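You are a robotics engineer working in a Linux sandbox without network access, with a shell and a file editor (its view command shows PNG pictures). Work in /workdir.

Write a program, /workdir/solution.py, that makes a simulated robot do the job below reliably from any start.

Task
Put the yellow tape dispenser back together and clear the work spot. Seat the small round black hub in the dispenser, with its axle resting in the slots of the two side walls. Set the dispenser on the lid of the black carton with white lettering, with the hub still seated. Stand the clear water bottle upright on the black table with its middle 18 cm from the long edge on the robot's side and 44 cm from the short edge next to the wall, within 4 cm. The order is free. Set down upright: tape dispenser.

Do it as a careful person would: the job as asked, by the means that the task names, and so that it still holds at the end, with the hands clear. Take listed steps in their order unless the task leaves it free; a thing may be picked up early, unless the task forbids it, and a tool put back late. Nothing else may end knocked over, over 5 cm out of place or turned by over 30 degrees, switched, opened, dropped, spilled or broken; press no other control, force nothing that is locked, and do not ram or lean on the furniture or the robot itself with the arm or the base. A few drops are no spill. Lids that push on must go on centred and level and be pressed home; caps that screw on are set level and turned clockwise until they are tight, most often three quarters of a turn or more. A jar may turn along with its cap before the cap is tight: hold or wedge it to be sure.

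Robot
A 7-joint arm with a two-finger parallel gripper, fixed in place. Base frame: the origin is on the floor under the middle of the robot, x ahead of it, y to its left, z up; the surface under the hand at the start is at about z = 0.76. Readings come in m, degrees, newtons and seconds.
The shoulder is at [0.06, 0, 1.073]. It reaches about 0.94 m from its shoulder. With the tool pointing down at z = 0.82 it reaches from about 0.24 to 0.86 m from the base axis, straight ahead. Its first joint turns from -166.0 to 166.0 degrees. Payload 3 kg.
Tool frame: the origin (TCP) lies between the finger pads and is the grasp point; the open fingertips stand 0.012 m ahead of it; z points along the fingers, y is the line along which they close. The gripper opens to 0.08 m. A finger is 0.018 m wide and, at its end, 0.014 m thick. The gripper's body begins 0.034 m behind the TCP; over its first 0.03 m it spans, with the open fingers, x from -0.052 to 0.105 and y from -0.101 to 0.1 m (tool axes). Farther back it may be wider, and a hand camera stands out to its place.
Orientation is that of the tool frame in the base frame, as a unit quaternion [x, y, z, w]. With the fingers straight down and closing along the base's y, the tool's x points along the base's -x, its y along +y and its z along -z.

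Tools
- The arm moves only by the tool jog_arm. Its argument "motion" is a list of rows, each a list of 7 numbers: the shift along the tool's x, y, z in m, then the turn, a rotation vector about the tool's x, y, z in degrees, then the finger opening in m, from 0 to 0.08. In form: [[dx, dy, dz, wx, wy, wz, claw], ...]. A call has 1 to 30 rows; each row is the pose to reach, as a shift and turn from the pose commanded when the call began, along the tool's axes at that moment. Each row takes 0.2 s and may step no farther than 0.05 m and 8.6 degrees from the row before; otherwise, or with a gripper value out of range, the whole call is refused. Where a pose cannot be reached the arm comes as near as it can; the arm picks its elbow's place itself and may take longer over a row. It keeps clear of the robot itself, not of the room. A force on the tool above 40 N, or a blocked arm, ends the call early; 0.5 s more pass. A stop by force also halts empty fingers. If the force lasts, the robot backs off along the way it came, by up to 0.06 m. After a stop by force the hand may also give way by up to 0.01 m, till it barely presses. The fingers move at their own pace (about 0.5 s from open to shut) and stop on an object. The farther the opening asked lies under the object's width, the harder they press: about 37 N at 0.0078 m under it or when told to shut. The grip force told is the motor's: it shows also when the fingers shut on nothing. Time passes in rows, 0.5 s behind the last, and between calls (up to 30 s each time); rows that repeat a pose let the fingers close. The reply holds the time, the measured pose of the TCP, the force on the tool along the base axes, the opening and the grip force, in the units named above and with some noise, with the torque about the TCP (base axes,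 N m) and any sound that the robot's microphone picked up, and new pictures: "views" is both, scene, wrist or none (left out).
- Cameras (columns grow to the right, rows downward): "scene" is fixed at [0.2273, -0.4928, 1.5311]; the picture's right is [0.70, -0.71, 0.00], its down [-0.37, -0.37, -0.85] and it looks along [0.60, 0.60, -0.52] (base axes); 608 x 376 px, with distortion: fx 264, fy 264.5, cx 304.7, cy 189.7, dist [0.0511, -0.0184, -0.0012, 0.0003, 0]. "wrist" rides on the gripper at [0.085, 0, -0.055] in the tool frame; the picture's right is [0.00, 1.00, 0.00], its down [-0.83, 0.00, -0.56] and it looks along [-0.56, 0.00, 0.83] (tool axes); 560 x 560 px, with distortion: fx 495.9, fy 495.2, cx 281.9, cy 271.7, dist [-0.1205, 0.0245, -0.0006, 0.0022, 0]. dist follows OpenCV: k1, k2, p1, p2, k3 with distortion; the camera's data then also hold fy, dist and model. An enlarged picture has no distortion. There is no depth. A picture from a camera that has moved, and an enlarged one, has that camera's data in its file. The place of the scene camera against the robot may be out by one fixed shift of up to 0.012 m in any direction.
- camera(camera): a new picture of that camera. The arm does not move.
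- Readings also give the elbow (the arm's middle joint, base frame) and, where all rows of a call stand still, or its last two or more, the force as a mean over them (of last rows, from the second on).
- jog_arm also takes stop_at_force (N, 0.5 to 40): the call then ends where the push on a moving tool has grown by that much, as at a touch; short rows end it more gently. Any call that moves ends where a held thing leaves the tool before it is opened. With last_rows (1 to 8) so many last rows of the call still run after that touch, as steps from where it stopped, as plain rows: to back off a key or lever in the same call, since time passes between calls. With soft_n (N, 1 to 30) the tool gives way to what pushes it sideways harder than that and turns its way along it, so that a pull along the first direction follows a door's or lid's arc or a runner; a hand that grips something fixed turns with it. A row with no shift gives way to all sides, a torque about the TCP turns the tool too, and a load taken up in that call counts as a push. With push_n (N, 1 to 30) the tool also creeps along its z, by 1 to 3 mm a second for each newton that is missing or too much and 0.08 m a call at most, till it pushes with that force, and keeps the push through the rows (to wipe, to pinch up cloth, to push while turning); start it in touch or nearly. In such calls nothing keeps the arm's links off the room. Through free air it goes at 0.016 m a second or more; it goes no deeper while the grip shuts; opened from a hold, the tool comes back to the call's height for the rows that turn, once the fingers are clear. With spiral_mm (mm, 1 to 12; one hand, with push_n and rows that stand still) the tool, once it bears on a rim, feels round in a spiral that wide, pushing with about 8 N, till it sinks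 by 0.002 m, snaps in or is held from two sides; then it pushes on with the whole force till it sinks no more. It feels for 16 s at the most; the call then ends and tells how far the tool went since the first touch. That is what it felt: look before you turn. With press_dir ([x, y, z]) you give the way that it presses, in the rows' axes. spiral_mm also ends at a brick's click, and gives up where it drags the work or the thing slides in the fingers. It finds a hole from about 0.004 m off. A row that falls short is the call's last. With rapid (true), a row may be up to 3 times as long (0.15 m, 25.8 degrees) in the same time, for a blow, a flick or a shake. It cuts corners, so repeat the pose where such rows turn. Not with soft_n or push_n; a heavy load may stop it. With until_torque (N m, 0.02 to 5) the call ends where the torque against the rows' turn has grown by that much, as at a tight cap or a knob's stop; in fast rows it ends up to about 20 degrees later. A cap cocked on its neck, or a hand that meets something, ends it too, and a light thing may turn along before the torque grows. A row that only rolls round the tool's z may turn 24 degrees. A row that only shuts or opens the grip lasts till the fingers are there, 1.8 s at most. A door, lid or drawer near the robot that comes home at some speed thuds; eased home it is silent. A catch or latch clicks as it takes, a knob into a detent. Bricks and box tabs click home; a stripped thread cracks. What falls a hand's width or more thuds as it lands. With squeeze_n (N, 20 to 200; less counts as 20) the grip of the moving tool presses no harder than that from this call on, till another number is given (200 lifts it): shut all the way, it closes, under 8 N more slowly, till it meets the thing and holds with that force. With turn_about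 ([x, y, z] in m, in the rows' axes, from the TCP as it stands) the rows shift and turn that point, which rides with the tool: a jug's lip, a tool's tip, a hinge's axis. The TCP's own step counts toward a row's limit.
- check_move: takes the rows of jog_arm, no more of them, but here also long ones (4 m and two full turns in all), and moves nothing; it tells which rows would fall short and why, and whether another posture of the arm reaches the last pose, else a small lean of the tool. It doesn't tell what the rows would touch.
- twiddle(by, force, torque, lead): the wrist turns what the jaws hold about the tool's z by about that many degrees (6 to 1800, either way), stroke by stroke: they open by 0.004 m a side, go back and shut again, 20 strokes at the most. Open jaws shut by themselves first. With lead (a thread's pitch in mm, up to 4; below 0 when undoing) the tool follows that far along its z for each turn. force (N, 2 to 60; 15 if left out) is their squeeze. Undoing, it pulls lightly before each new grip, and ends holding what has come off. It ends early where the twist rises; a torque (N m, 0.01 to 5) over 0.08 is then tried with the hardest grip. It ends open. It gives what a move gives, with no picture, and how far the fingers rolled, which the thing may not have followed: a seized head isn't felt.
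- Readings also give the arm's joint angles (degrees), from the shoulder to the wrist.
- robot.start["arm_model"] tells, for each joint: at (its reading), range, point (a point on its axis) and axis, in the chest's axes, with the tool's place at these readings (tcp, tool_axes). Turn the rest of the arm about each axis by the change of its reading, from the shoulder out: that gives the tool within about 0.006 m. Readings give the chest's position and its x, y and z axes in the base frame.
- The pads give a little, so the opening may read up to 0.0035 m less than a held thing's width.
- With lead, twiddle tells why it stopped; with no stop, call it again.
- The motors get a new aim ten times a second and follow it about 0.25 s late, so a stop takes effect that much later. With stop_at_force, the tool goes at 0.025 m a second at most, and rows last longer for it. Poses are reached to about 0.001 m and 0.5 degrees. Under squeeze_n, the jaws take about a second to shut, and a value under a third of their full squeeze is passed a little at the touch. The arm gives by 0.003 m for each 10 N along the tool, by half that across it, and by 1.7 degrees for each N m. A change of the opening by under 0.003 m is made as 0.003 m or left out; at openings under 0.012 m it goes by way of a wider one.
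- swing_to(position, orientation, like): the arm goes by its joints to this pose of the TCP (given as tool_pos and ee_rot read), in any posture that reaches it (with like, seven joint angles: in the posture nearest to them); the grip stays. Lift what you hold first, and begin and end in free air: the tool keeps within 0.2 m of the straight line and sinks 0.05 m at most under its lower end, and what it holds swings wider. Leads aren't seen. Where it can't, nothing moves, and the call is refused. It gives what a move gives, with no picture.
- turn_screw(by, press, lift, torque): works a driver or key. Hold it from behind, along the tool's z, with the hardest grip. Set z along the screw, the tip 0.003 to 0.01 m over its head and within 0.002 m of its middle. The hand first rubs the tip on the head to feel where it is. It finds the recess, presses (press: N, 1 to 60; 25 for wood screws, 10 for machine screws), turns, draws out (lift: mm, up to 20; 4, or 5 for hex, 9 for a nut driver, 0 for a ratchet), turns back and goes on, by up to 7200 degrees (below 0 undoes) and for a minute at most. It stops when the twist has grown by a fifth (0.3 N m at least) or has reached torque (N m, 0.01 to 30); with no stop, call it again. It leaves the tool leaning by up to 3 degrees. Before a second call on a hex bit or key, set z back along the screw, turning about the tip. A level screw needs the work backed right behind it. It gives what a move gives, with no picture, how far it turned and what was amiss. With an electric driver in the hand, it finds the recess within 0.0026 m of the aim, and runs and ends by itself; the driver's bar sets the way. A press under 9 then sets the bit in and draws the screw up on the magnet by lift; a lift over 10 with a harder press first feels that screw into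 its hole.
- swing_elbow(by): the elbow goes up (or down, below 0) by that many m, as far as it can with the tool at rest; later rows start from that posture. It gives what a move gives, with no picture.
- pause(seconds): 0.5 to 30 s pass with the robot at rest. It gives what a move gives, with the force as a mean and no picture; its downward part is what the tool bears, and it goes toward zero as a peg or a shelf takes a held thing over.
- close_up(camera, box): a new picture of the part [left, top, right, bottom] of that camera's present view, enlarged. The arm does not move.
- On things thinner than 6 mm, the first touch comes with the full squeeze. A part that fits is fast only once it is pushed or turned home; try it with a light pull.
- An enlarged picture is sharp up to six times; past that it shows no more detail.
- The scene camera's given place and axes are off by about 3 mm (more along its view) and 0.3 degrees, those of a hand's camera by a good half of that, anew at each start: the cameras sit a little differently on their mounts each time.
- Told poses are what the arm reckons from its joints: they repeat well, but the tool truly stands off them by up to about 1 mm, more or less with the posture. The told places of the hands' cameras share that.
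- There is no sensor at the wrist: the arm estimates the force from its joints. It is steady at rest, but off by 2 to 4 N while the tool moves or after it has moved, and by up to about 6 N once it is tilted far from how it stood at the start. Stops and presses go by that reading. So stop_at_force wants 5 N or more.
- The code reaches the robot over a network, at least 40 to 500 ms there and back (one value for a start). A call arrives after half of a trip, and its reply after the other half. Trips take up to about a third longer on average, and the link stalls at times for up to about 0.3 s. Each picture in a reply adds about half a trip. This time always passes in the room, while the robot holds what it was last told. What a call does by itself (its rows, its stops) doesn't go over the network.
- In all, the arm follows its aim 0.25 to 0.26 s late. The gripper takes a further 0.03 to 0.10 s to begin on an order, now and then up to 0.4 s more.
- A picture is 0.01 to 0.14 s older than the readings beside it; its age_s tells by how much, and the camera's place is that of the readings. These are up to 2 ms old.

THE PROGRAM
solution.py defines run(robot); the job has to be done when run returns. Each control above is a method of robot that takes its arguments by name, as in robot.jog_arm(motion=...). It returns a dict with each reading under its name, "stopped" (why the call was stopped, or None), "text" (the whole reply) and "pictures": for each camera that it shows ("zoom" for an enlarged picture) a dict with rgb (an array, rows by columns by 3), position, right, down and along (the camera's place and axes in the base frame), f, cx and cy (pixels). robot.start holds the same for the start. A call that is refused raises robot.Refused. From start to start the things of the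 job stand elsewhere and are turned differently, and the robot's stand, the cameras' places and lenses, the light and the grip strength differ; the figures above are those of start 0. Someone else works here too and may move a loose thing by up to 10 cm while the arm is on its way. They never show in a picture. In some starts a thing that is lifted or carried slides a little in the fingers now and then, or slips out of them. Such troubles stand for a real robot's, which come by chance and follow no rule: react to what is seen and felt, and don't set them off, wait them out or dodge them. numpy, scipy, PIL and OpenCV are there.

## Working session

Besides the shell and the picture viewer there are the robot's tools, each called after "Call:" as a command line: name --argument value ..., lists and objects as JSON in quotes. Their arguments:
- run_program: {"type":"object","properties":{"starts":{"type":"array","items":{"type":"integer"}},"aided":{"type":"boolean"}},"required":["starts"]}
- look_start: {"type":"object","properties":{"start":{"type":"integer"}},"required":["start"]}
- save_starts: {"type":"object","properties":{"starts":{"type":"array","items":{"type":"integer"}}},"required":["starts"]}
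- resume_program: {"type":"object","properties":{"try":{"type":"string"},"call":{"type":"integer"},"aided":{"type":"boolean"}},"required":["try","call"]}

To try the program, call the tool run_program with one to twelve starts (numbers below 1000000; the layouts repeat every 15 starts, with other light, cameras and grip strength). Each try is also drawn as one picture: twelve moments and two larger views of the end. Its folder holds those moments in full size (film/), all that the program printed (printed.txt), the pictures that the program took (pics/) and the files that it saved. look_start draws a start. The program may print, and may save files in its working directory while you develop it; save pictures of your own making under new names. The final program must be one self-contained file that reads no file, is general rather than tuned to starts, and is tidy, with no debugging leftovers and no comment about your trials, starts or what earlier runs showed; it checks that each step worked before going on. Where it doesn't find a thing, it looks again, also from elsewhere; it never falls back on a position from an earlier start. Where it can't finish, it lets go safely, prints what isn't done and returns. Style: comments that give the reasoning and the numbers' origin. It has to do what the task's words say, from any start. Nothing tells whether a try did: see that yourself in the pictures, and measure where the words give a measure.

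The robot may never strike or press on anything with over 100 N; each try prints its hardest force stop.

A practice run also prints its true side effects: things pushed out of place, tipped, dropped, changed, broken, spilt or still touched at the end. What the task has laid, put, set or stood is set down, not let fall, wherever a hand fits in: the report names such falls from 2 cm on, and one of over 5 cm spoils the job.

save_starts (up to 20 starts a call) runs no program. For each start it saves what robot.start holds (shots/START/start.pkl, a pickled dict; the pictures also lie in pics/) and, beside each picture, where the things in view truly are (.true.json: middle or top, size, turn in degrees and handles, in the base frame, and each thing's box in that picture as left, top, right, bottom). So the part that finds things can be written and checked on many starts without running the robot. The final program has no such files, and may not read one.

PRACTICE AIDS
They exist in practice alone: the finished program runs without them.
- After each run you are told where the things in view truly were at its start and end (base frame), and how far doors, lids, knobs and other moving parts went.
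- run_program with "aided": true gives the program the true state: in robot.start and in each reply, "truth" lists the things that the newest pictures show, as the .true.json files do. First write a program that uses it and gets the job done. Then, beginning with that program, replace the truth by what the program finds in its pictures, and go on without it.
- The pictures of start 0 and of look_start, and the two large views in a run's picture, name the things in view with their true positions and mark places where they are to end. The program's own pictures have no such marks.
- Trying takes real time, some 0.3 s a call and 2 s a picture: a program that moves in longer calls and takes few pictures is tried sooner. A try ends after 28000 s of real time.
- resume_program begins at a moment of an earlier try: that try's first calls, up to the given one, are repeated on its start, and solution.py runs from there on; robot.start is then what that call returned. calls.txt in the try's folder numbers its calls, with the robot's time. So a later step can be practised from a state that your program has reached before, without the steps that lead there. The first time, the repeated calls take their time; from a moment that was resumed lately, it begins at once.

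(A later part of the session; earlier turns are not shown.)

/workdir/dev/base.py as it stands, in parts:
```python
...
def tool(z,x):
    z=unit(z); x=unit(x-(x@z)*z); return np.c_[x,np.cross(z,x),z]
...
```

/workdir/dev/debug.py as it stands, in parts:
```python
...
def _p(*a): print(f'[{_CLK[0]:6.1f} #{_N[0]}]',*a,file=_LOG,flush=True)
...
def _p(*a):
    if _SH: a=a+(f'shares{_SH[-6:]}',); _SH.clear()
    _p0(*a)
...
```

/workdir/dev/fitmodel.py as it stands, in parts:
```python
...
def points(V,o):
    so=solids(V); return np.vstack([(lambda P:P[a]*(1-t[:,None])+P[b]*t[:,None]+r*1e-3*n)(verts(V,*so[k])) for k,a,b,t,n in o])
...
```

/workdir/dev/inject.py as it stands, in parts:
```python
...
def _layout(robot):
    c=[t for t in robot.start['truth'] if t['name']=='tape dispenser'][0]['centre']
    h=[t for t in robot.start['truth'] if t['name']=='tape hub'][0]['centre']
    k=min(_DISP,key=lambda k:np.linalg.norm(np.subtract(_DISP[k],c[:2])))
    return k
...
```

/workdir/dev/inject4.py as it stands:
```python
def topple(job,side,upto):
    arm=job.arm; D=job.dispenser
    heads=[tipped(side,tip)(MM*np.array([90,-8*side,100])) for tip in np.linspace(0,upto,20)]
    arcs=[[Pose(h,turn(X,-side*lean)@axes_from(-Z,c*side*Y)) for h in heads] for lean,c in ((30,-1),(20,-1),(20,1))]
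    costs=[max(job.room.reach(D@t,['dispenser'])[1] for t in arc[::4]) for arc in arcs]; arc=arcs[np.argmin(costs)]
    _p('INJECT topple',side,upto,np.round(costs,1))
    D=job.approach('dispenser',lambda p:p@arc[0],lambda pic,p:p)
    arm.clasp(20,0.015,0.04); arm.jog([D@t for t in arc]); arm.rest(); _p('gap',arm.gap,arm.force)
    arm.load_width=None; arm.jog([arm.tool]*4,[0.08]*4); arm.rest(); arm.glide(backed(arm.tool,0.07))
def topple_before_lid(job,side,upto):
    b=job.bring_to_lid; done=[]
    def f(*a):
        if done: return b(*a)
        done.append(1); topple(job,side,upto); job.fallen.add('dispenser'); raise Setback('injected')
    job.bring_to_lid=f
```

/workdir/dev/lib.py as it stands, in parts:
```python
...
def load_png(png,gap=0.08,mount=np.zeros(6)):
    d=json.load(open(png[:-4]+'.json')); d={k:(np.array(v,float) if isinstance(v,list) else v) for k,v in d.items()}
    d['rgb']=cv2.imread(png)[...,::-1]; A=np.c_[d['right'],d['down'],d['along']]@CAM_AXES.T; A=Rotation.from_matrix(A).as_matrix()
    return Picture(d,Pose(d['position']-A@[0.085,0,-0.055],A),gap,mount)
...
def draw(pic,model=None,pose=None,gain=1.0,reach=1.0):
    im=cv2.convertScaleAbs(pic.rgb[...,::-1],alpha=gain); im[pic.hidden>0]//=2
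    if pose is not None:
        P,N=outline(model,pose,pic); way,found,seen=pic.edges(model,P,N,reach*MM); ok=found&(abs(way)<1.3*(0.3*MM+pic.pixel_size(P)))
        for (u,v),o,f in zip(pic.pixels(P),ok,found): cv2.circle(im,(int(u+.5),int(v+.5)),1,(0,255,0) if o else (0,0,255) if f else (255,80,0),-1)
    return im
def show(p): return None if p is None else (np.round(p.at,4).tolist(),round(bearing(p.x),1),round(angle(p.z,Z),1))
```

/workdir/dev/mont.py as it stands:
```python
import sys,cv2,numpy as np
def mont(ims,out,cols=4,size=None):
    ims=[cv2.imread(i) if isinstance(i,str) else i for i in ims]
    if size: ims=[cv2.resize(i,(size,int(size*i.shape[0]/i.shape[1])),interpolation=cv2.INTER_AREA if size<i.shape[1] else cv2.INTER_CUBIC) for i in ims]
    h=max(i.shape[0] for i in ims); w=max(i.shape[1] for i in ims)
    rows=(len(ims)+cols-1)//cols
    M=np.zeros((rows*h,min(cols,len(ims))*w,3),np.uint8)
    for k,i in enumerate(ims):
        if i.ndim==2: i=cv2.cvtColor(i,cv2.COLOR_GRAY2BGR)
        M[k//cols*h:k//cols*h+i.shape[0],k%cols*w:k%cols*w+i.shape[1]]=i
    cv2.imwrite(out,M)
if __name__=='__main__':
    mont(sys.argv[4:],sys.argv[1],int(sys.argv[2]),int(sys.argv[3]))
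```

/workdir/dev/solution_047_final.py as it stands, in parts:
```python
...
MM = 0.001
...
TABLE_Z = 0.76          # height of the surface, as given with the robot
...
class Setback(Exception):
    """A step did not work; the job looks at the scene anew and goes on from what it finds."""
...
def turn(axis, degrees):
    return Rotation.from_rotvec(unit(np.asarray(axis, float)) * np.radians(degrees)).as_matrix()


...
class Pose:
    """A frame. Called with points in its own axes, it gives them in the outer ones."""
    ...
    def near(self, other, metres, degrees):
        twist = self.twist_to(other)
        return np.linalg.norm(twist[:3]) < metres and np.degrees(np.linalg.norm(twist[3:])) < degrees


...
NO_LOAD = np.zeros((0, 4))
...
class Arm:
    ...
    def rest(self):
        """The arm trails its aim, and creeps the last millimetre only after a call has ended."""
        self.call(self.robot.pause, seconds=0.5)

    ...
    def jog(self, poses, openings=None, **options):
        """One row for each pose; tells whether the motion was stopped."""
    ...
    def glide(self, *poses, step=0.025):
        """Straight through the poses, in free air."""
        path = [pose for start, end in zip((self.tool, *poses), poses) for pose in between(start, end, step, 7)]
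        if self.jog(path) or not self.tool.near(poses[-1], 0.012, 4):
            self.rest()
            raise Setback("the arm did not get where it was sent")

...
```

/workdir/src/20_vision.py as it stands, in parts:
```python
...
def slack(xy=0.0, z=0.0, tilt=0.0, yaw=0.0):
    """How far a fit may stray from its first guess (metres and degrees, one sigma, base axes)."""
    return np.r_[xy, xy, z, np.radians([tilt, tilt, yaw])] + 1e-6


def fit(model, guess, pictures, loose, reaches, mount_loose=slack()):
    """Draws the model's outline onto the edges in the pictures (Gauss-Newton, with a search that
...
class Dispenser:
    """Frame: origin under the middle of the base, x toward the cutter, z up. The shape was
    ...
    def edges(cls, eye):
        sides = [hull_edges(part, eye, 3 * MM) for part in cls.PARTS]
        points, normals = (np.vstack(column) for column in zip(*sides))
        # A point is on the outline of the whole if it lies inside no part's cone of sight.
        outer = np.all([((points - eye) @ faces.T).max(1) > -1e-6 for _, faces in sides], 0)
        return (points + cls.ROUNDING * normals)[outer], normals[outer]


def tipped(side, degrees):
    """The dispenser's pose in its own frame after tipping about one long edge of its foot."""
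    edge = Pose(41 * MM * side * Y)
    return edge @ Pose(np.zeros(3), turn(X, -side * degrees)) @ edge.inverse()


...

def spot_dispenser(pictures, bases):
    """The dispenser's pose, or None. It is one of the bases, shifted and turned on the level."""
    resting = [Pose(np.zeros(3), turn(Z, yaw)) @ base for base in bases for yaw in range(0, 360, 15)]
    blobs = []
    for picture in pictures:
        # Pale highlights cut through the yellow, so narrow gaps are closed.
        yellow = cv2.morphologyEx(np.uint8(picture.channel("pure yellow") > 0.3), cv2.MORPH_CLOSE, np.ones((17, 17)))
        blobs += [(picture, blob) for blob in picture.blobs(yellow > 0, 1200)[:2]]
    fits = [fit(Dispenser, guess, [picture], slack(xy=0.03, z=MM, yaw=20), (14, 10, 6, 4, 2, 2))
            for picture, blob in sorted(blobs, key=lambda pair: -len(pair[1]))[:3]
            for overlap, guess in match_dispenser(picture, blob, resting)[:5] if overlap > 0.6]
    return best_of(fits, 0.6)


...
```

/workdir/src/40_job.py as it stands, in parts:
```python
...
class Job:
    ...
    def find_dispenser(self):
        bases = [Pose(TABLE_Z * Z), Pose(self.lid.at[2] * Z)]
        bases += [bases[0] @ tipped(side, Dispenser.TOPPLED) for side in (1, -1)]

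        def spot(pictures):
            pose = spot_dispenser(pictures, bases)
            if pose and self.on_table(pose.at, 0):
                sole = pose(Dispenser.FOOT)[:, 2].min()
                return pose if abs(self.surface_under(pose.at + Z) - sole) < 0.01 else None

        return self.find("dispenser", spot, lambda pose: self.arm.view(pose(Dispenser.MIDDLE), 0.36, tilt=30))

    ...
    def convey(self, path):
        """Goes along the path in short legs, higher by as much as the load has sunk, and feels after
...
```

View /workdir/runs/065_start124/film.png

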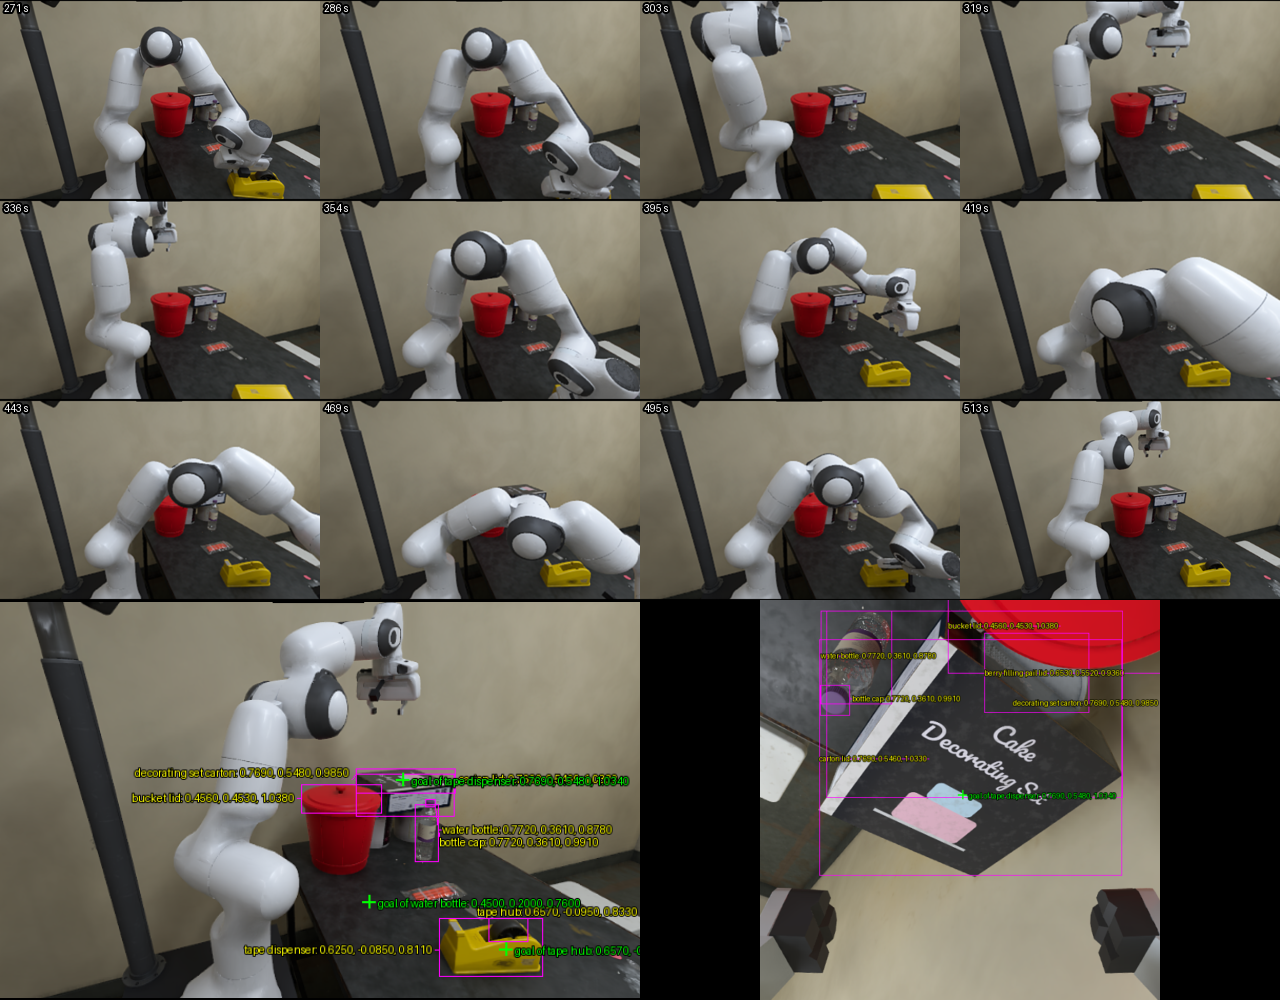

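```bash
cd /workdir/dev; ls ../runs/065_start124/pics | grep png | tr '\n' ' '; cat > t21.py <<'EOF'
from lib import *
mount=np.r_[np.array([-0.71,0.07,0.63])*MM,np.radians([0.08,-0.08,0.06])]
fs=sorted(glob.glob('/workdir/runs/065_start124/pics/*_wrist.png'))
ims=[]
P=Pose([0.597,-0.1705,0.8022],turn(Z,161.2)@turn(X,-98))
for f in fs:
    p=load_png(f,mount=mount)
    if np.linalg.norm(p.eye-P.at)<0.45 and len(ims)<4:
        q,share,_=fit(Dispenser,P,[p],slack(xy=4*MM,z=0.3*MM,yaw=2),(8,5,3,2,1)); print(f[-14:],share,show(q))
        ims.append(draw(p,Dispenser,q))
mont(ims,'../v/m.png',2,560)
EOF
OMP_NUM_THREADS=1 python3 t21.py
```

```text
251_wrist.png 258_wrist.png 260_wrist.png 262_wrist.png 264_wrist.png 266_wrist.png 271_wrist.png 274_wrist.png 276_wrist.png 279_wrist.png 283_wrist.png 285_wrist.png 287_wrist.png 290_wrist.png 294_wrist.png 297_wrist.png 310_wrist.png 312_wrist.png 315_wrist.png 320_wrist.png 323_wrist.png 326_wrist.png 329_wrist.png 332_wrist.png 335_wrist.png 337_wrist.png 340_wrist.png 342_wrist.png 346_wrist.png 348_wrist.png 353_wrist.png 355_wrist.png 371_wrist.png 373_wrist.png 386_wrist.png 388_wrist.png 391_wrist.png /251_wrist.png 0.7058823529411765 ([0.5966, -0.1677, 0.8022], np.float64(162.1), np.float64(98.0))
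/290_wrist.png 0.7533783783783784 ([0.5971, -0.1706, 0.8024], np.float64(161.2), np.float64(98.0))
/294_wrist.png 0.5849056603773585 ([0.5971, -0.1706, 0.8021], np.float64(161.2), np.float64(98.0))
/297_wrist.png 0.7571428571428571 ([0.597, -0.1702, 0.802], np.float64(161.4), np.float64(98.0))
```

View /workdir/v/m.png

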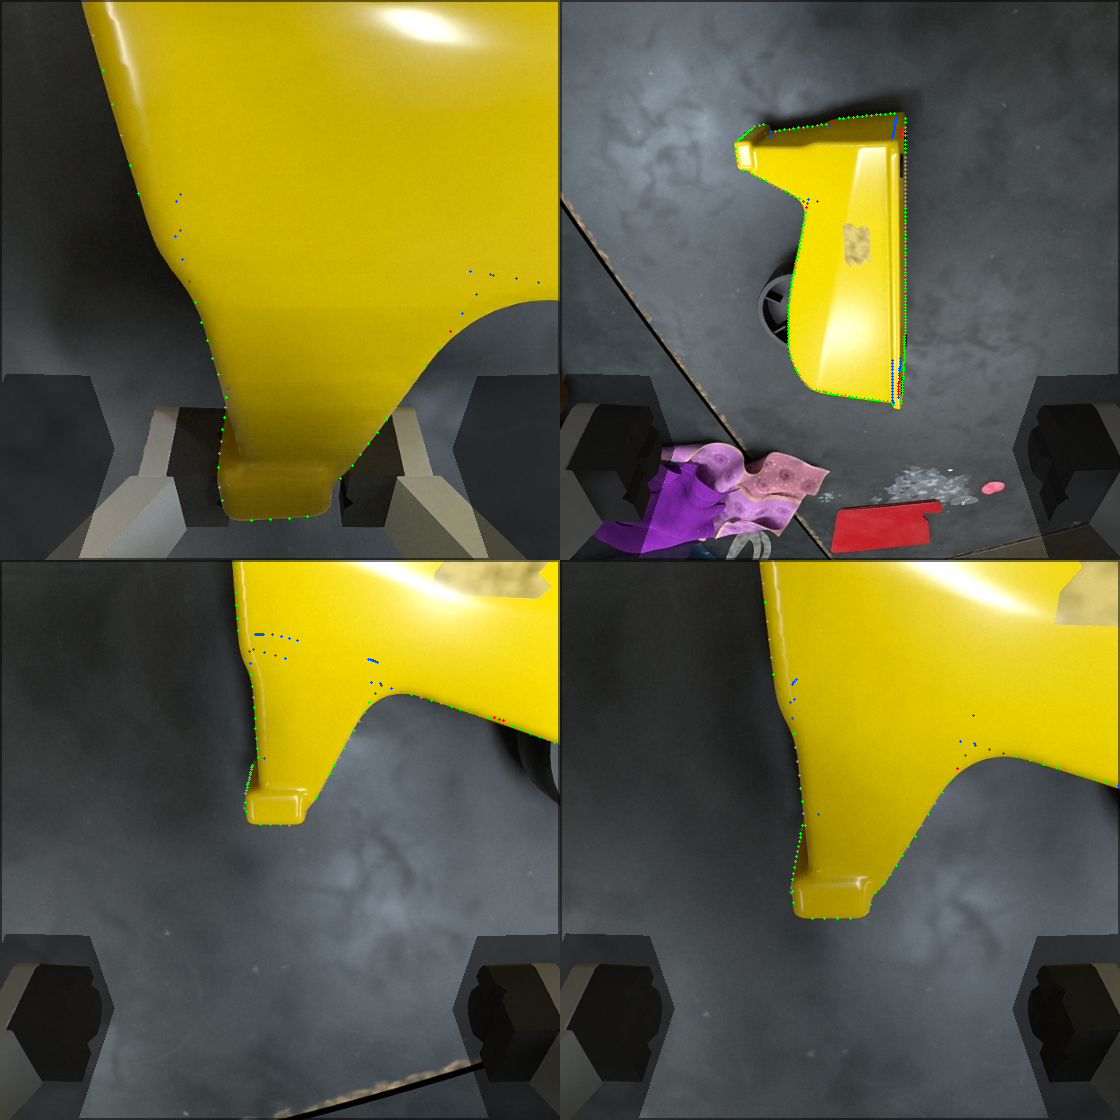

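```bash
cd /workdir; python3 - <<'EOF'
def sub(f,a,b):
    s=open(f).read(); assert s.count(a)==1,(f,a,s.count(a)); open(f,'w').write(s.replace(a,b))
sub('src/20_vision.py','''        # A point is on the outline of the whole if it lies inside no part's cone of sight.
        outer = np.all([((points - eye) @ faces.T).max(1) > -1e-6 for _, faces in sides], 0)
        return (points + cls.ROUNDING * normals)[outer], normals[outer]
''','''        points += cls.ROUNDING * normals
        # A point is on the outline of the whole if it lies inside no rounded part's cone of sight.
        outer = np.all([((points - eye) @ faces.T).max(1) > 0.99 * cls.ROUNDING for _, faces in sides], 0)
        return points[outer], normals[outer]
''')
EOF
cd dev; OMP_NUM_THREADS=1 python3 t21.py; head -30 t19.py; ls ../runs/042_start90/pics | head; cat ../runs/042_start90/pics/*_wrist.json | head -c 900
```

```text
/251_wrist.png 0.782608695652174 ([0.5966, -0.1677, 0.8022], np.float64(162.1), np.float64(98.0))
/290_wrist.png 0.9694323144104804 ([0.5971, -0.1706, 0.8024], np.float64(161.1), np.float64(98.0))
/294_wrist.png 0.8695652173913043 ([0.5971, -0.1706, 0.8021], np.float64(161.1), np.float64(98.0))
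/297_wrist.png 0.8620689655172413 ([0.597, -0.1702, 0.802], np.float64(161.4), np.float64(98.0))
from side import *
from multiprocessing import Pool
D=dataset('/workdir/runs/04[1-8]_start*')
mount=np.r_[np.array([1.55,1.05,0.89])*MM,np.radians([-0.1,-0.11,-0.06])]
D+=[dict(png=f'/workdir/runs/047_start121/pics/{n}_wrist.png',mount=mount,disp=Pose([.635,-.291,.76],turn(Z,157)),true=None,said='EMPTY') for n in (135,138,142,153,157,160,171,174,178)]
def one(d):
    p,disp,share=prepared(d); h=spot_hub_in(p,disp)
    tag=d['png'].split('/')[3][:3]+'_'+d['png'].split('/')[3][9:]+'/'+d['png'].split('/')[-1][:-10]
    top=disp(Dispenser.SEAT+MM*grid((-12,0,12),[0],(20,26,32)).reshape(-1,3))
    free=p.sample(p.channel('light'),top)[1].mean()
    if h is None: return f'{tag} none free{free:.2f} {d["said"][:12]}'
    P,N=outline(RINGED_FACE,h,p); seen=p.edges(RINGED_FACE,P,N,0.6*MM)[2]
    top=h.at+MM*grid((-12,0,12),[0],(14,22,30)).reshape(-1,3)@disp.axes.T
    return f'{tag} FOUND seen {seen.sum()} freeseat{free:.2f} free{p.sample(p.channel("light"),top)[1].mean():.2f} {((disp.inverse()@h).at*1e3).round()} {d["said"][:12]}'
with Pool(4) as P: R=P.map(one,D)
print(len(R))
F=[r for r in R if 'FOUND' in r]; F.sort(key=lambda r:int(r.split()[3])); print('\n'.join(F[:22])); print(sorted(float(r.split()[5][4:]) for r in F)[:20])
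print('\n'.join(r for r in R if ' none' in r))
000_scene.json
000_scene.png
000_wrist.json
000_wrist.png
003_wrist.json
003_wrist.png
006_wrist.json
006_wrist.png
008_wrist.json
008_wrist.png
{"position": [0.4714, 0.0297, 1.3197], "right": [0.0011, 1.0, 0.0005], "down": [0.8276, -0.0012, 0.5613], "along": [0.5613, -0.0002, -0.8276], "f": 495.9, "cx": 281.9, "cy": 271.7, "fy": 495.2, "dist": [-0.1205, 0.0245, -0.0006, 0.0022, 0], "model": "radial", "age_s": 0.115}{"position": [0.1594, 0.2722, 1.4304], "right": [-0.9401, 0.3407, 0.0007], "down": [0.3161, 0.8716, 0.3746], "along": [0.1271, 0.3525, -0.9272], "f": 495.9, "cx": 281.9, "cy": 271.7, "fy": 495.2, "dist": [-0.1205, 0.0245, -0.0006, 0.0022, 0], "model": "radial", "age_s": 0.121}{"position": [0.2984, 0.1664, 1.4308], "right": [-0.5757, 0.8176, -0.0011], "down": [0.7597, 0.5354, 0.3693], "along": [0.3025, 0.2118, -0.9293], "f": 495.9, "cx": 281.9, "cy": 271.7, "fy": 495.2, "dist": [-0.1205, 0.0245, -0.0006, 0.0022, 0], "model": "radial", "age_s": 0.126}{"position": [0.3502, 0.0003, 1.4305], "right": [-0.0005, 1.0, -0.002]
```

```bash
cd /workdir/dev; cat > t22.py <<'EOF'
from lib import *
from multiprocessing import Pool
import re
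OLD={}
for _f in sorted(glob.glob('/workdir/src_bak_061/*.py')): exec(compile(open(_f).read(),_f,'exec'),OLD)
bases=[Pose(TABLE_Z*Z),Pose(1.034*Z)]; bases+=[bases[0]@tipped(s,98) for s in (1,-1)]
fs=[f for d in sorted(glob.glob('/workdir/runs/047_start*')+glob.glob('/workdir/runs/043_start*')[:5]) for f in sorted(glob.glob(d+'/pics/*_wrist.png'))]
def one(f):
    p=load_png(f); t=time.time(); n=spot_dispenser([p],bases); t=time.time()-t
    o=OLD['spot_dispenser']([p],[TABLE_Z,1.034])
    sh=n and round(fit(Dispenser,n,[p],slack(),(2,))[1],2)
    d=np.linalg.norm(p.eye-(n or o).at) if (n or o) else 0
    same=(n is None and o is None) or (n is not None and o is not None and n.near(o,0.01,5))
    return f[14:],same,show(n),show(o),sh,round(d,2),t
with Pool(2) as P: R=P.map(one,fs,8)
print(len(R),sum(r[2] is not None for r in R),'found; mean time',np.mean([r[-1] for r in R if r[2]]))
for r in R:
    if not r[1]: print(re.sub(r'np.float64','',str(r[:-1])))
EOF
OMP_NUM_THREADS=1 timeout 570 python3 t22.py
```

```text
717 337 found; mean time 0.2499631979345214
('043_start108/pics/003_wrist.png', np.False_, ([0.6262, -0.6135, 0.8006], (26.1), (98.0)), ([0.6433, -0.6386, 0.7602], (-148.2), (0.0)), (0.85), (0.86))
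('043_start108/pics/162_wrist.png', np.False_, ([0.1775, -0.5547, 0.7565], (101.7), (0.0)), ([0.1751, -0.5439, 0.7552], (101.9), (0.0)), (0.75), (0.23))
('043_start109/pics/029_wrist.png', np.False_, ([0.871, -0.0982, 0.8006], (-23.7), (98.0)), ([0.8922, -0.0679, 0.7607], (155.6), (0.0)), (0.73), (0.45))
('043_start109/pics/097_wrist.png', np.False_, ([0.6498, -0.2511, 0.8006], (-26.1), (98.0)), ([0.6299, -0.2798, 0.76], (-26.1), (0.0)), (0.97), (0.3))
('043_start109/pics/100_wrist.png', np.False_, ([0.6574, -0.2556, 0.8006], (-26.1), (98.0)), ([0.6443, -0.2873, 0.76], (-26.2), (0.0)), (0.7), (0.26))
('043_start110/pics/005_wrist.png', np.False_, ([0.8498, 0.0596, 0.8006], (73.9), (98.0)), ([0.8841, 0.0507, 0.76], (-106.0), (0.0)), (1.0), (0.84))
('043_start110/pics/010_wrist.png', np.False_, ([0.9054, -0.0867, 0.8006], (-14.7), (98.0)), ([0.8777, 0.0238, 0.76], (-105.7), (0.0)), (0.86), (0.88))
('043_start113/pics/097_wrist.png', np.False_, ([0.5774, -0.306, 0.8006], (146.6), (98.0)), ([0.5581, -0.3372, 0.76], (146.5), (0.0)), (1.0), (0.35))
('043_start113/pics/199_wrist.png', False, None, ([0.7098, 0.4959, 1.034], (-135.0), (0.0)), None, (0.39))
('043_start115/pics/094_wrist.png', np.False_, ([0.5725, -0.3031, 0.8006], (146.4), (98.0)), ([0.5533, -0.3344, 0.76], (146.3), (0.0)), (1.0), (0.35))
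('043_start115/pics/191_wrist.png', False, None, ([0.7051, 0.4966, 1.034], (-134.9), (0.0)), None, (0.38))
('043_start115/pics/217_wrist.png', np.False_, ([1.1381, 1.1823, 0.76], (74.7), (0.0)), ([0.7144, 0.774, 0.76], (135.1), (0.0)), (0.64), (1.26))
('047_start121/pics/083_wrist.png', False, None, ([0.6355, -0.293, 0.7599], (156.7), (0.0)), None, (0.38))
('047_start121/pics/091_wrist.png', np.False_, ([0.6433, -0.252, 0.8006], (-23.5), (98.0)), ([0.6348, -0.2868, 0.76], (156.8), (0.0)), (0.88), (0.27))
('047_start121/pics/093_wrist.png', np.False_, ([0.6475, -0.254, 0.8006], (156.8), (98.0)), ([0.6347, -0.287, 0.76], (156.8), (0.0)), (1.0), (0.23))
('047_start122/pics/123_wrist.png', False, None, ([0.5365, -0.3736, 0.76], (-38.3), (0.0)), None, (0.38))
('047_start123/pics/140_wrist.png', False, None, ([0.1867, -0.5881, 0.76], (-79.7), (0.0)), None, (0.38))
('047_start124/pics/028_wrist.png', np.False_, ([0.8684, -0.0988, 0.8006], (-23.6), (98.0)), ([0.8898, -0.0684, 0.7604], (155.9), (0.0)), (0.7), (0.45))
('047_start124/pics/090_wrist.png', np.False_, ([0.6136, -0.2304, 0.8006], (153.8), (98.0)), ([0.5987, -0.264, 0.76], (153.8), (0.0)), (1.0), (0.33))
('047_start124/pics/097_wrist.png', np.False_, ([0.6572, -0.2552, 0.8006], (153.7), (98.0)), ([0.6363, -0.2833, 0.76], (-26.4), (0.0)), (1.0), (0.3))
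('047_start124/pics/100_wrist.png', np.False_, ([0.6581, -0.2565, 0.8006], (153.7), (98.0)), ([0.6448, -0.2881, 0.76], (153.8), (0.0)), (0.77), (0.26))
('047_start124/pics/145_wrist.png', np.False_, ([0.57, -0.2508, 0.7574], (152.8), (0.0)), ([0.5578, -0.2445, 0.7558], (152.8), (0.0)), (0.73), (0.23))
('047_start124/pics/170_wrist.png', False, ([0.6285, -0.0795, 0.8028], (157.5), (98.0)), None, (0.98), (0.37))
('047_start124/pics/175_wrist.png', False, ([0.6307, -0.0777, 0.8014], (157.5), (98.0)), None, (0.95), (0.72))
('047_start124/pics/177_wrist.png', False, ([0.6304, -0.0791, 0.8007], (157.5), (98.0)), None, (0.97), (0.69))
('047_start124/pics/180_wrist.png', False, ([0.6308, -0.0814, 0.8002], (157.2), (98.0)), None, (0.83), (0.76))
('047_start124/pics/188_wrist.png', False, ([0.6299, -0.08, 0.8004], (157.5), (98.0)), None, (0.95), (0.69))
('047_start124/pics/191_wrist.png', False, ([0.63, -0.0782, 0.8006], (157.5), (98.0)), None, (0.97), (0.72))
('047_start124/pics/199_wrist.png', False, ([0.6302, -0.0783, 0.8009], (157.5), (98.0)), None, (0.95), (0.69))
('047_start124/pics/202_wrist.png', False, ([0.6312, -0.0804, 0.8005], (157.7), (98.0)), None, (0.99), (0.72))
('047_start124/pics/208_wrist.png', False, ([0.631, -0.0812, 0.8002], (157.8), (98.0)), None, (0.99), (0.72))
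('047_start124/pics/210_wrist.png', False, ([0.6298, -0.0792, 0.8005], (157.5), (98.0)), None, (0.95), (0.7))
('047_start124/pics/219_wrist.png', False, ([0.6306, -0.0776, 0.8013], (157.5), (98.0)), None, (0.95), (0.72))
('047_start124/pics/221_wrist.png', False, ([0.6304, -0.0796, 0.8007], (157.5), (98.0)), None, (0.96), (0.69))
('047_start124/pics/223_wrist.png', False, ([0.6304, -0.0816, 0.8003], (157.1), (98.0)), None, (0.84), (0.76))
('047_start124/pics/232_wrist.png', False, ([0.6298, -0.0799, 0.8004], (157.5), (98.0)), None, (0.96), (0.69))
('047_start124/pics/234_wrist.png', False, ([0.63, -0.0783, 0.8006], (157.5), (98.0)), None, (0.97), (0.72))
('047_start124/pics/243_wrist.png', False, ([0.6303, -0.0787, 0.8008], (157.5), (98.0)), None, (0.95), (0.7))
('047_start124/pics/245_wrist.png', False, ([0.6309, -0.0804, 0.8005], (157.7), (98.0)), None, (0.99), (0.72))
('047_start124/pics/252_wrist.png', False, ([0.6309, -0.081, 0.8003], (157.8), (98.0)), None, (0.99), (0.72))
('047_start124/pics/254_wrist.png', False, ([0.6299, -0.0791, 0.8002], (157.5), (98.0)), None, (0.95), (0.7))
('047_start124/pics/262_wrist.png', False, ([0.6308, -0.0776, 0.8013], (157.5), (98.0)), None, (0.95), (0.72))
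('047_start124/pics/264_wrist.png', False, ([0.6304, -0.0792, 0.8006], (157.5), (98.0)), None, (0.96), (0.69))
('047_start124/pics/267_wrist.png', False, ([0.6305, -0.0814, 0.8003], (157.0), (98.0)), None, (0.85), (0.75))
('047_start124/pics/275_wrist.png', False, ([0.63, -0.0798, 0.8005], (157.5), (98.0)), None, (0.95), (0.69))
('047_start124/pics/277_wrist.png', False, ([0.6298, -0.0783, 0.8006], (157.4), (98.0)), None, (0.98), (0.72))
('047_start124/pics/286_wrist.png', False, ([0.6299, -0.0787, 0.8009], (157.5), (98.0)), None, (0.94), (0.69))
('047_start124/pics/288_wrist.png', False, ([0.6306, -0.0805, 0.8004], (157.7), (98.0)), None, (0.99), (0.72))
('047_start124/pics/294_wrist.png', False, ([0.631, -0.081, 0.8003], (157.8), (98.0)), None, (0.99), (0.72))
('047_start124/pics/297_wrist.png', False, ([0.6299, -0.079, 0.8002], (157.5), (98.0)), None, (0.94), (0.69))
('047_start124/pics/305_wrist.png', False, ([0.6304, -0.0776, 0.8012], (157.5), (98.0)), None, (0.95), (0.72))
('047_start124/pics/307_wrist.png', False, ([0.6303, -0.0793, 0.8006], (157.5), (98.0)), None, (0.96), (0.69))
('047_start124/pics/309_wrist.png', False, ([0.6301, -0.0813, 0.8003], (157.1), (98.0)), None, (0.84), (0.75))
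('047_start124/pics/318_wrist.png', False, ([0.6301, -0.0799, 0.8005], (157.5), (98.0)), None, (0.94), (0.69))
('047_start124/pics/320_wrist.png', False, ([0.6299, -0.0784, 0.8006], (157.5), (98.0)), None, (0.97), (0.72))
('047_start124/pics/329_wrist.png', False, ([0.6301, -0.0785, 0.8009], (157.5), (98.0)), None, (0.94), (0.69))
('047_start124/pics/331_wrist.png', False, ([0.6307, -0.0801, 0.8004], (157.7), (98.0)), None, (0.99), (0.72))
('047_start124/pics/337_wrist.png', False, ([0.631, -0.0812, 0.8002], (157.8), (98.0)), None, (0.99), (0.72))
('047_start124/pics/339_wrist.png', False, ([0.6301, -0.0792, 0.8003], (157.5), (98.0)), None, (0.94), (0.69))
('047_start125/pics/004_wrist.png', np.False_, ([0.8539, 0.0579, 0.8006], (-106.2), (98.0)), ([0.8882, 0.0493, 0.76], (-106.2), (0.0)), (1.0), (0.85))
('047_start125/pics/009_wrist.png', np.False_, ([0.9069, -0.0933, 0.8006], (166.2), (98.0)), ([0.9173, -0.0601, 0.76], (164.5), (0.0)), (0.82), (0.88))
('047_start125/pics/087_wrist.png', False, None, ([0.8744, 0.0203, 0.7602], (-104.0), (0.0)), None, (0.4))
('047_start126/pics/023_wrist.png', np.False_, ([0.8361, 0.1319, 0.8008], (89.8), (98.0)), ([0.8721, 0.1365, 0.76], (90.0), (0.0)), (0.76), (0.69))
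('047_start126/pics/094_wrist.png', np.False_, ([0.555, -0.3393, 0.8006], (142.2), (98.0)), ([0.5336, -0.3692, 0.76], (142.2), (0.0)), (1.0), (0.34))
('047_start126/pics/189_wrist.png', np.False_, ([1.0695, 0.7103, 0.76], (47.8), (0.0)), ([1.0822, 0.7235, 0.76], (48.2), (0.0)), (0.7), (0.87))
('047_start127/pics/011_wrist.png', np.False_, ([0.9684, 0.2785, 0.8006], (170.5), (98.0)), ([0.9657, 0.2398, 0.7599], (-11.9), (0.0)), (0.84), (0.93))
('047_start127/pics/103_wrist.png', np.False_, ([0.6335, -0.1936, 0.8006], (158.4), (98.0)), ([0.6211, -0.228, 0.76], (158.4), (0.0)), (1.0), (0.34))
('047_start127/pics/109_wrist.png', np.False_, ([0.6338, -0.1918, 0.8006], (158.4), (98.0)), ([0.6215, -0.2238, 0.76], (158.5), (0.0)), (1.0), (0.29))
('047_start127/pics/112_wrist.png', np.False_, ([0.6591, -0.2018, 0.8006], (-21.8), (98.0)), ([0.6456, -0.233, 0.76], (-21.8), (0.0)), (0.8), (0.26))
('047_start128/pics/128_wrist.png', np.False_, ([0.4434, -0.3333, 0.8006], (-120.3), (98.0)), ([0.4677, -0.3566, 0.76], (-123.8), (0.0)), (0.62), (0.34))
('047_start129/pics/010_wrist.png', np.False_, ([0.8725, -0.0696, 0.8006], (-108.8), (98.0)), ([0.9053, -0.0838, 0.76], (71.1), (0.0)), (1.0), (0.86))
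('047_start129/pics/103_wrist.png', np.False_, ([0.5526, -0.3407, 0.8006], (142.1), (98.0)), ([0.5311, -0.3706, 0.76], (142.1), (0.0)), (0.98), (0.34))
('047_start130/pics/096_wrist.png', np.False_, ([0.577, -0.3029, 0.8006], (146.2), (98.0)), ([0.5576, -0.3341, 0.76], (146.1), (0.0)), (1.0), (0.35))
('047_start130/pics/192_wrist.png', False, None, ([0.7069, 0.4991, 1.034], (-134.9), (0.0)), None, (0.39))
('047_start131/pics/035_wrist.png', np.False_, ([0.4005, -0.6157, 0.8006], (58.6), (98.0)), ([0.5162, -0.6167, 0.76], (147.0), (0.0)), (0.77), (0.22))
('047_start131/pics/038_wrist.png', False, None, ([0.5204, -0.6202, 0.7596], (-33.6), (0.0)), None, (0.32))
('047_start131/pics/146_wrist.png', np.False_, ([0.1766, -0.5511, 0.7554], (100.7), (0.0)), ([0.174, -0.5374, 0.754], (100.7), (0.0)), (0.72), (0.23))
```

```bash
cd /workdir; python3 - <<'EOF'
def sub(f,a,b):
    s=open(f).read(); assert s.count(a)==1,(f,a,s.count(a)); open(f,'w').write(s.replace(a,b))
sub('src/40_job.py','''        bases = [Pose(TABLE_Z * Z), Pose(self.lid.at[2] * Z)]
        bases += [bases[0] @ tipped(side, Dispenser.TOPPLED) for side in (1, -1)]

        def spot(pictures):
            pose = spot_dispenser(pictures, bases)
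''','''        """Seen in part, a standing dispenser can pass for a toppled one, so that is tried last,
        and only once something has gone wrong."""
        standing = [Pose(TABLE_Z * Z), Pose(self.lid.at[2] * Z)]
        toppled = [standing[0] @ tipped(side, Dispenser.TOPPLED) for side in (1, -1) if self.arm.setbacks]

        def spot(pictures):
            pose = spot_dispenser(pictures, standing) or spot_dispenser(pictures, toppled)
''')
EOF
cd dev; sed -i 's/n=spot_dispenser(\[p\],bases);/n=spot_dispenser([p],bases[:2]) or spot_dispenser([p],bases[2:]);/' t22.py; OMP_NUM_THREADS=1 timeout 570 python3 t22.py | grep -v "047_start124/pics/[23]"
```

```text
717 345 found; mean time 0.18644439517587855
('043_start108/pics/162_wrist.png', np.False_, ([0.1775, -0.5547, 0.7565], (101.7), (0.0)), ([0.1751, -0.5439, 0.7552], (101.9), (0.0)), (0.75), (0.23))
('047_start124/pics/145_wrist.png', np.False_, ([0.57, -0.2508, 0.7574], (152.8), (0.0)), ([0.5578, -0.2445, 0.7558], (152.8), (0.0)), (0.73), (0.23))
('047_start124/pics/170_wrist.png', False, ([0.6285, -0.0795, 0.8028], (157.5), (98.0)), None, (0.98), (0.37))
('047_start124/pics/175_wrist.png', False, ([0.6307, -0.0777, 0.8014], (157.5), (98.0)), None, (0.95), (0.72))
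('047_start124/pics/177_wrist.png', False, ([0.6304, -0.0791, 0.8007], (157.5), (98.0)), None, (0.97), (0.69))
('047_start124/pics/180_wrist.png', False, ([0.6308, -0.0814, 0.8002], (157.2), (98.0)), None, (0.83), (0.76))
('047_start124/pics/188_wrist.png', False, ([0.6299, -0.08, 0.8004], (157.5), (98.0)), None, (0.95), (0.69))
('047_start124/pics/191_wrist.png', False, ([0.63, -0.0782, 0.8006], (157.5), (98.0)), None, (0.97), (0.72))
('047_start124/pics/199_wrist.png', False, ([0.6302, -0.0783, 0.8009], (157.5), (98.0)), None, (0.95), (0.69))
('047_start126/pics/189_wrist.png', np.False_, ([1.0821, 0.7233, 0.76], (-130.8), (0.0)), ([1.0822, 0.7235, 0.76], (48.2), (0.0)), (0.71), (0.89))
('047_start131/pics/146_wrist.png', np.False_, ([0.1766, -0.5511, 0.7554], (100.7), (0.0)), ([0.174, -0.5374, 0.754], (100.7), (0.0)), (0.72), (0.23))
```

```bash
cd /workdir; sed -i 's/np.linspace(0,upto,20)/np.linspace(0,upto,45)/; s/tipped(side,tip)(MM\*np.array(\[90,-8\*side,100\]))/tipped(side,tip)(MM*np.array([90,-8*side,97]))/' dev/inject4.py; cat >> dev/inject4.py <<'EOF'
def drop_on_way(job,height,roll):
    b=job.bring_to_lid; convey=job.convey; done=[]; on=[]
    def f(*a): on.append(1); return b(*a)
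    def c(path):
        if done or not on: return convey(path)
        done.append(1); arm=job.arm; z0=job.way_back[0].at[2]
        n=next((i for i,p in enumerate(path) if p.at[2]>z0+height),len(path)-1); convey(path[:n+1])
        if roll:
            D=arm.tool@job.held[1]; arm.glide(Pose(arm.tool.at,turn(D.x,roll)@arm.tool.axes))
        _p('INJECT drop',round(arm.tool.at[2]-z0,3),roll); arm.load,arm.load_width=NO_LOAD,None; arm.jog([arm.tool]*4,[0.08]*4); arm.rest()
        raise Setback('injected')
    job.bring_to_lid=f; job.convey=c
EOF
sed -n '1,6p' dev/inject.py > dev/layout.py
cat dev/layout.py dev/inject4.py - <<'EOF' | dev/mk.sh
_CAP=520
def run(robot):
    job=Job(robot); k=_layout(robot); _p('layout',k)
    T={0:(1,98),3:(-1,98),6:(-1,70),9:(1,70)}
    Dr={1:(0.06,0),2:(0.10,0),4:(0.14,0),5:(0.2,0),7:(0.04,40),8:(0.04,-40),10:(0.08,20),11:(0.08,-20)}
    if k in T: topple_before_lid(job,*T[k])
    else: drop_on_way(job,*Dr[k])
    job.run()
EOF
```

```text
(no output)
```

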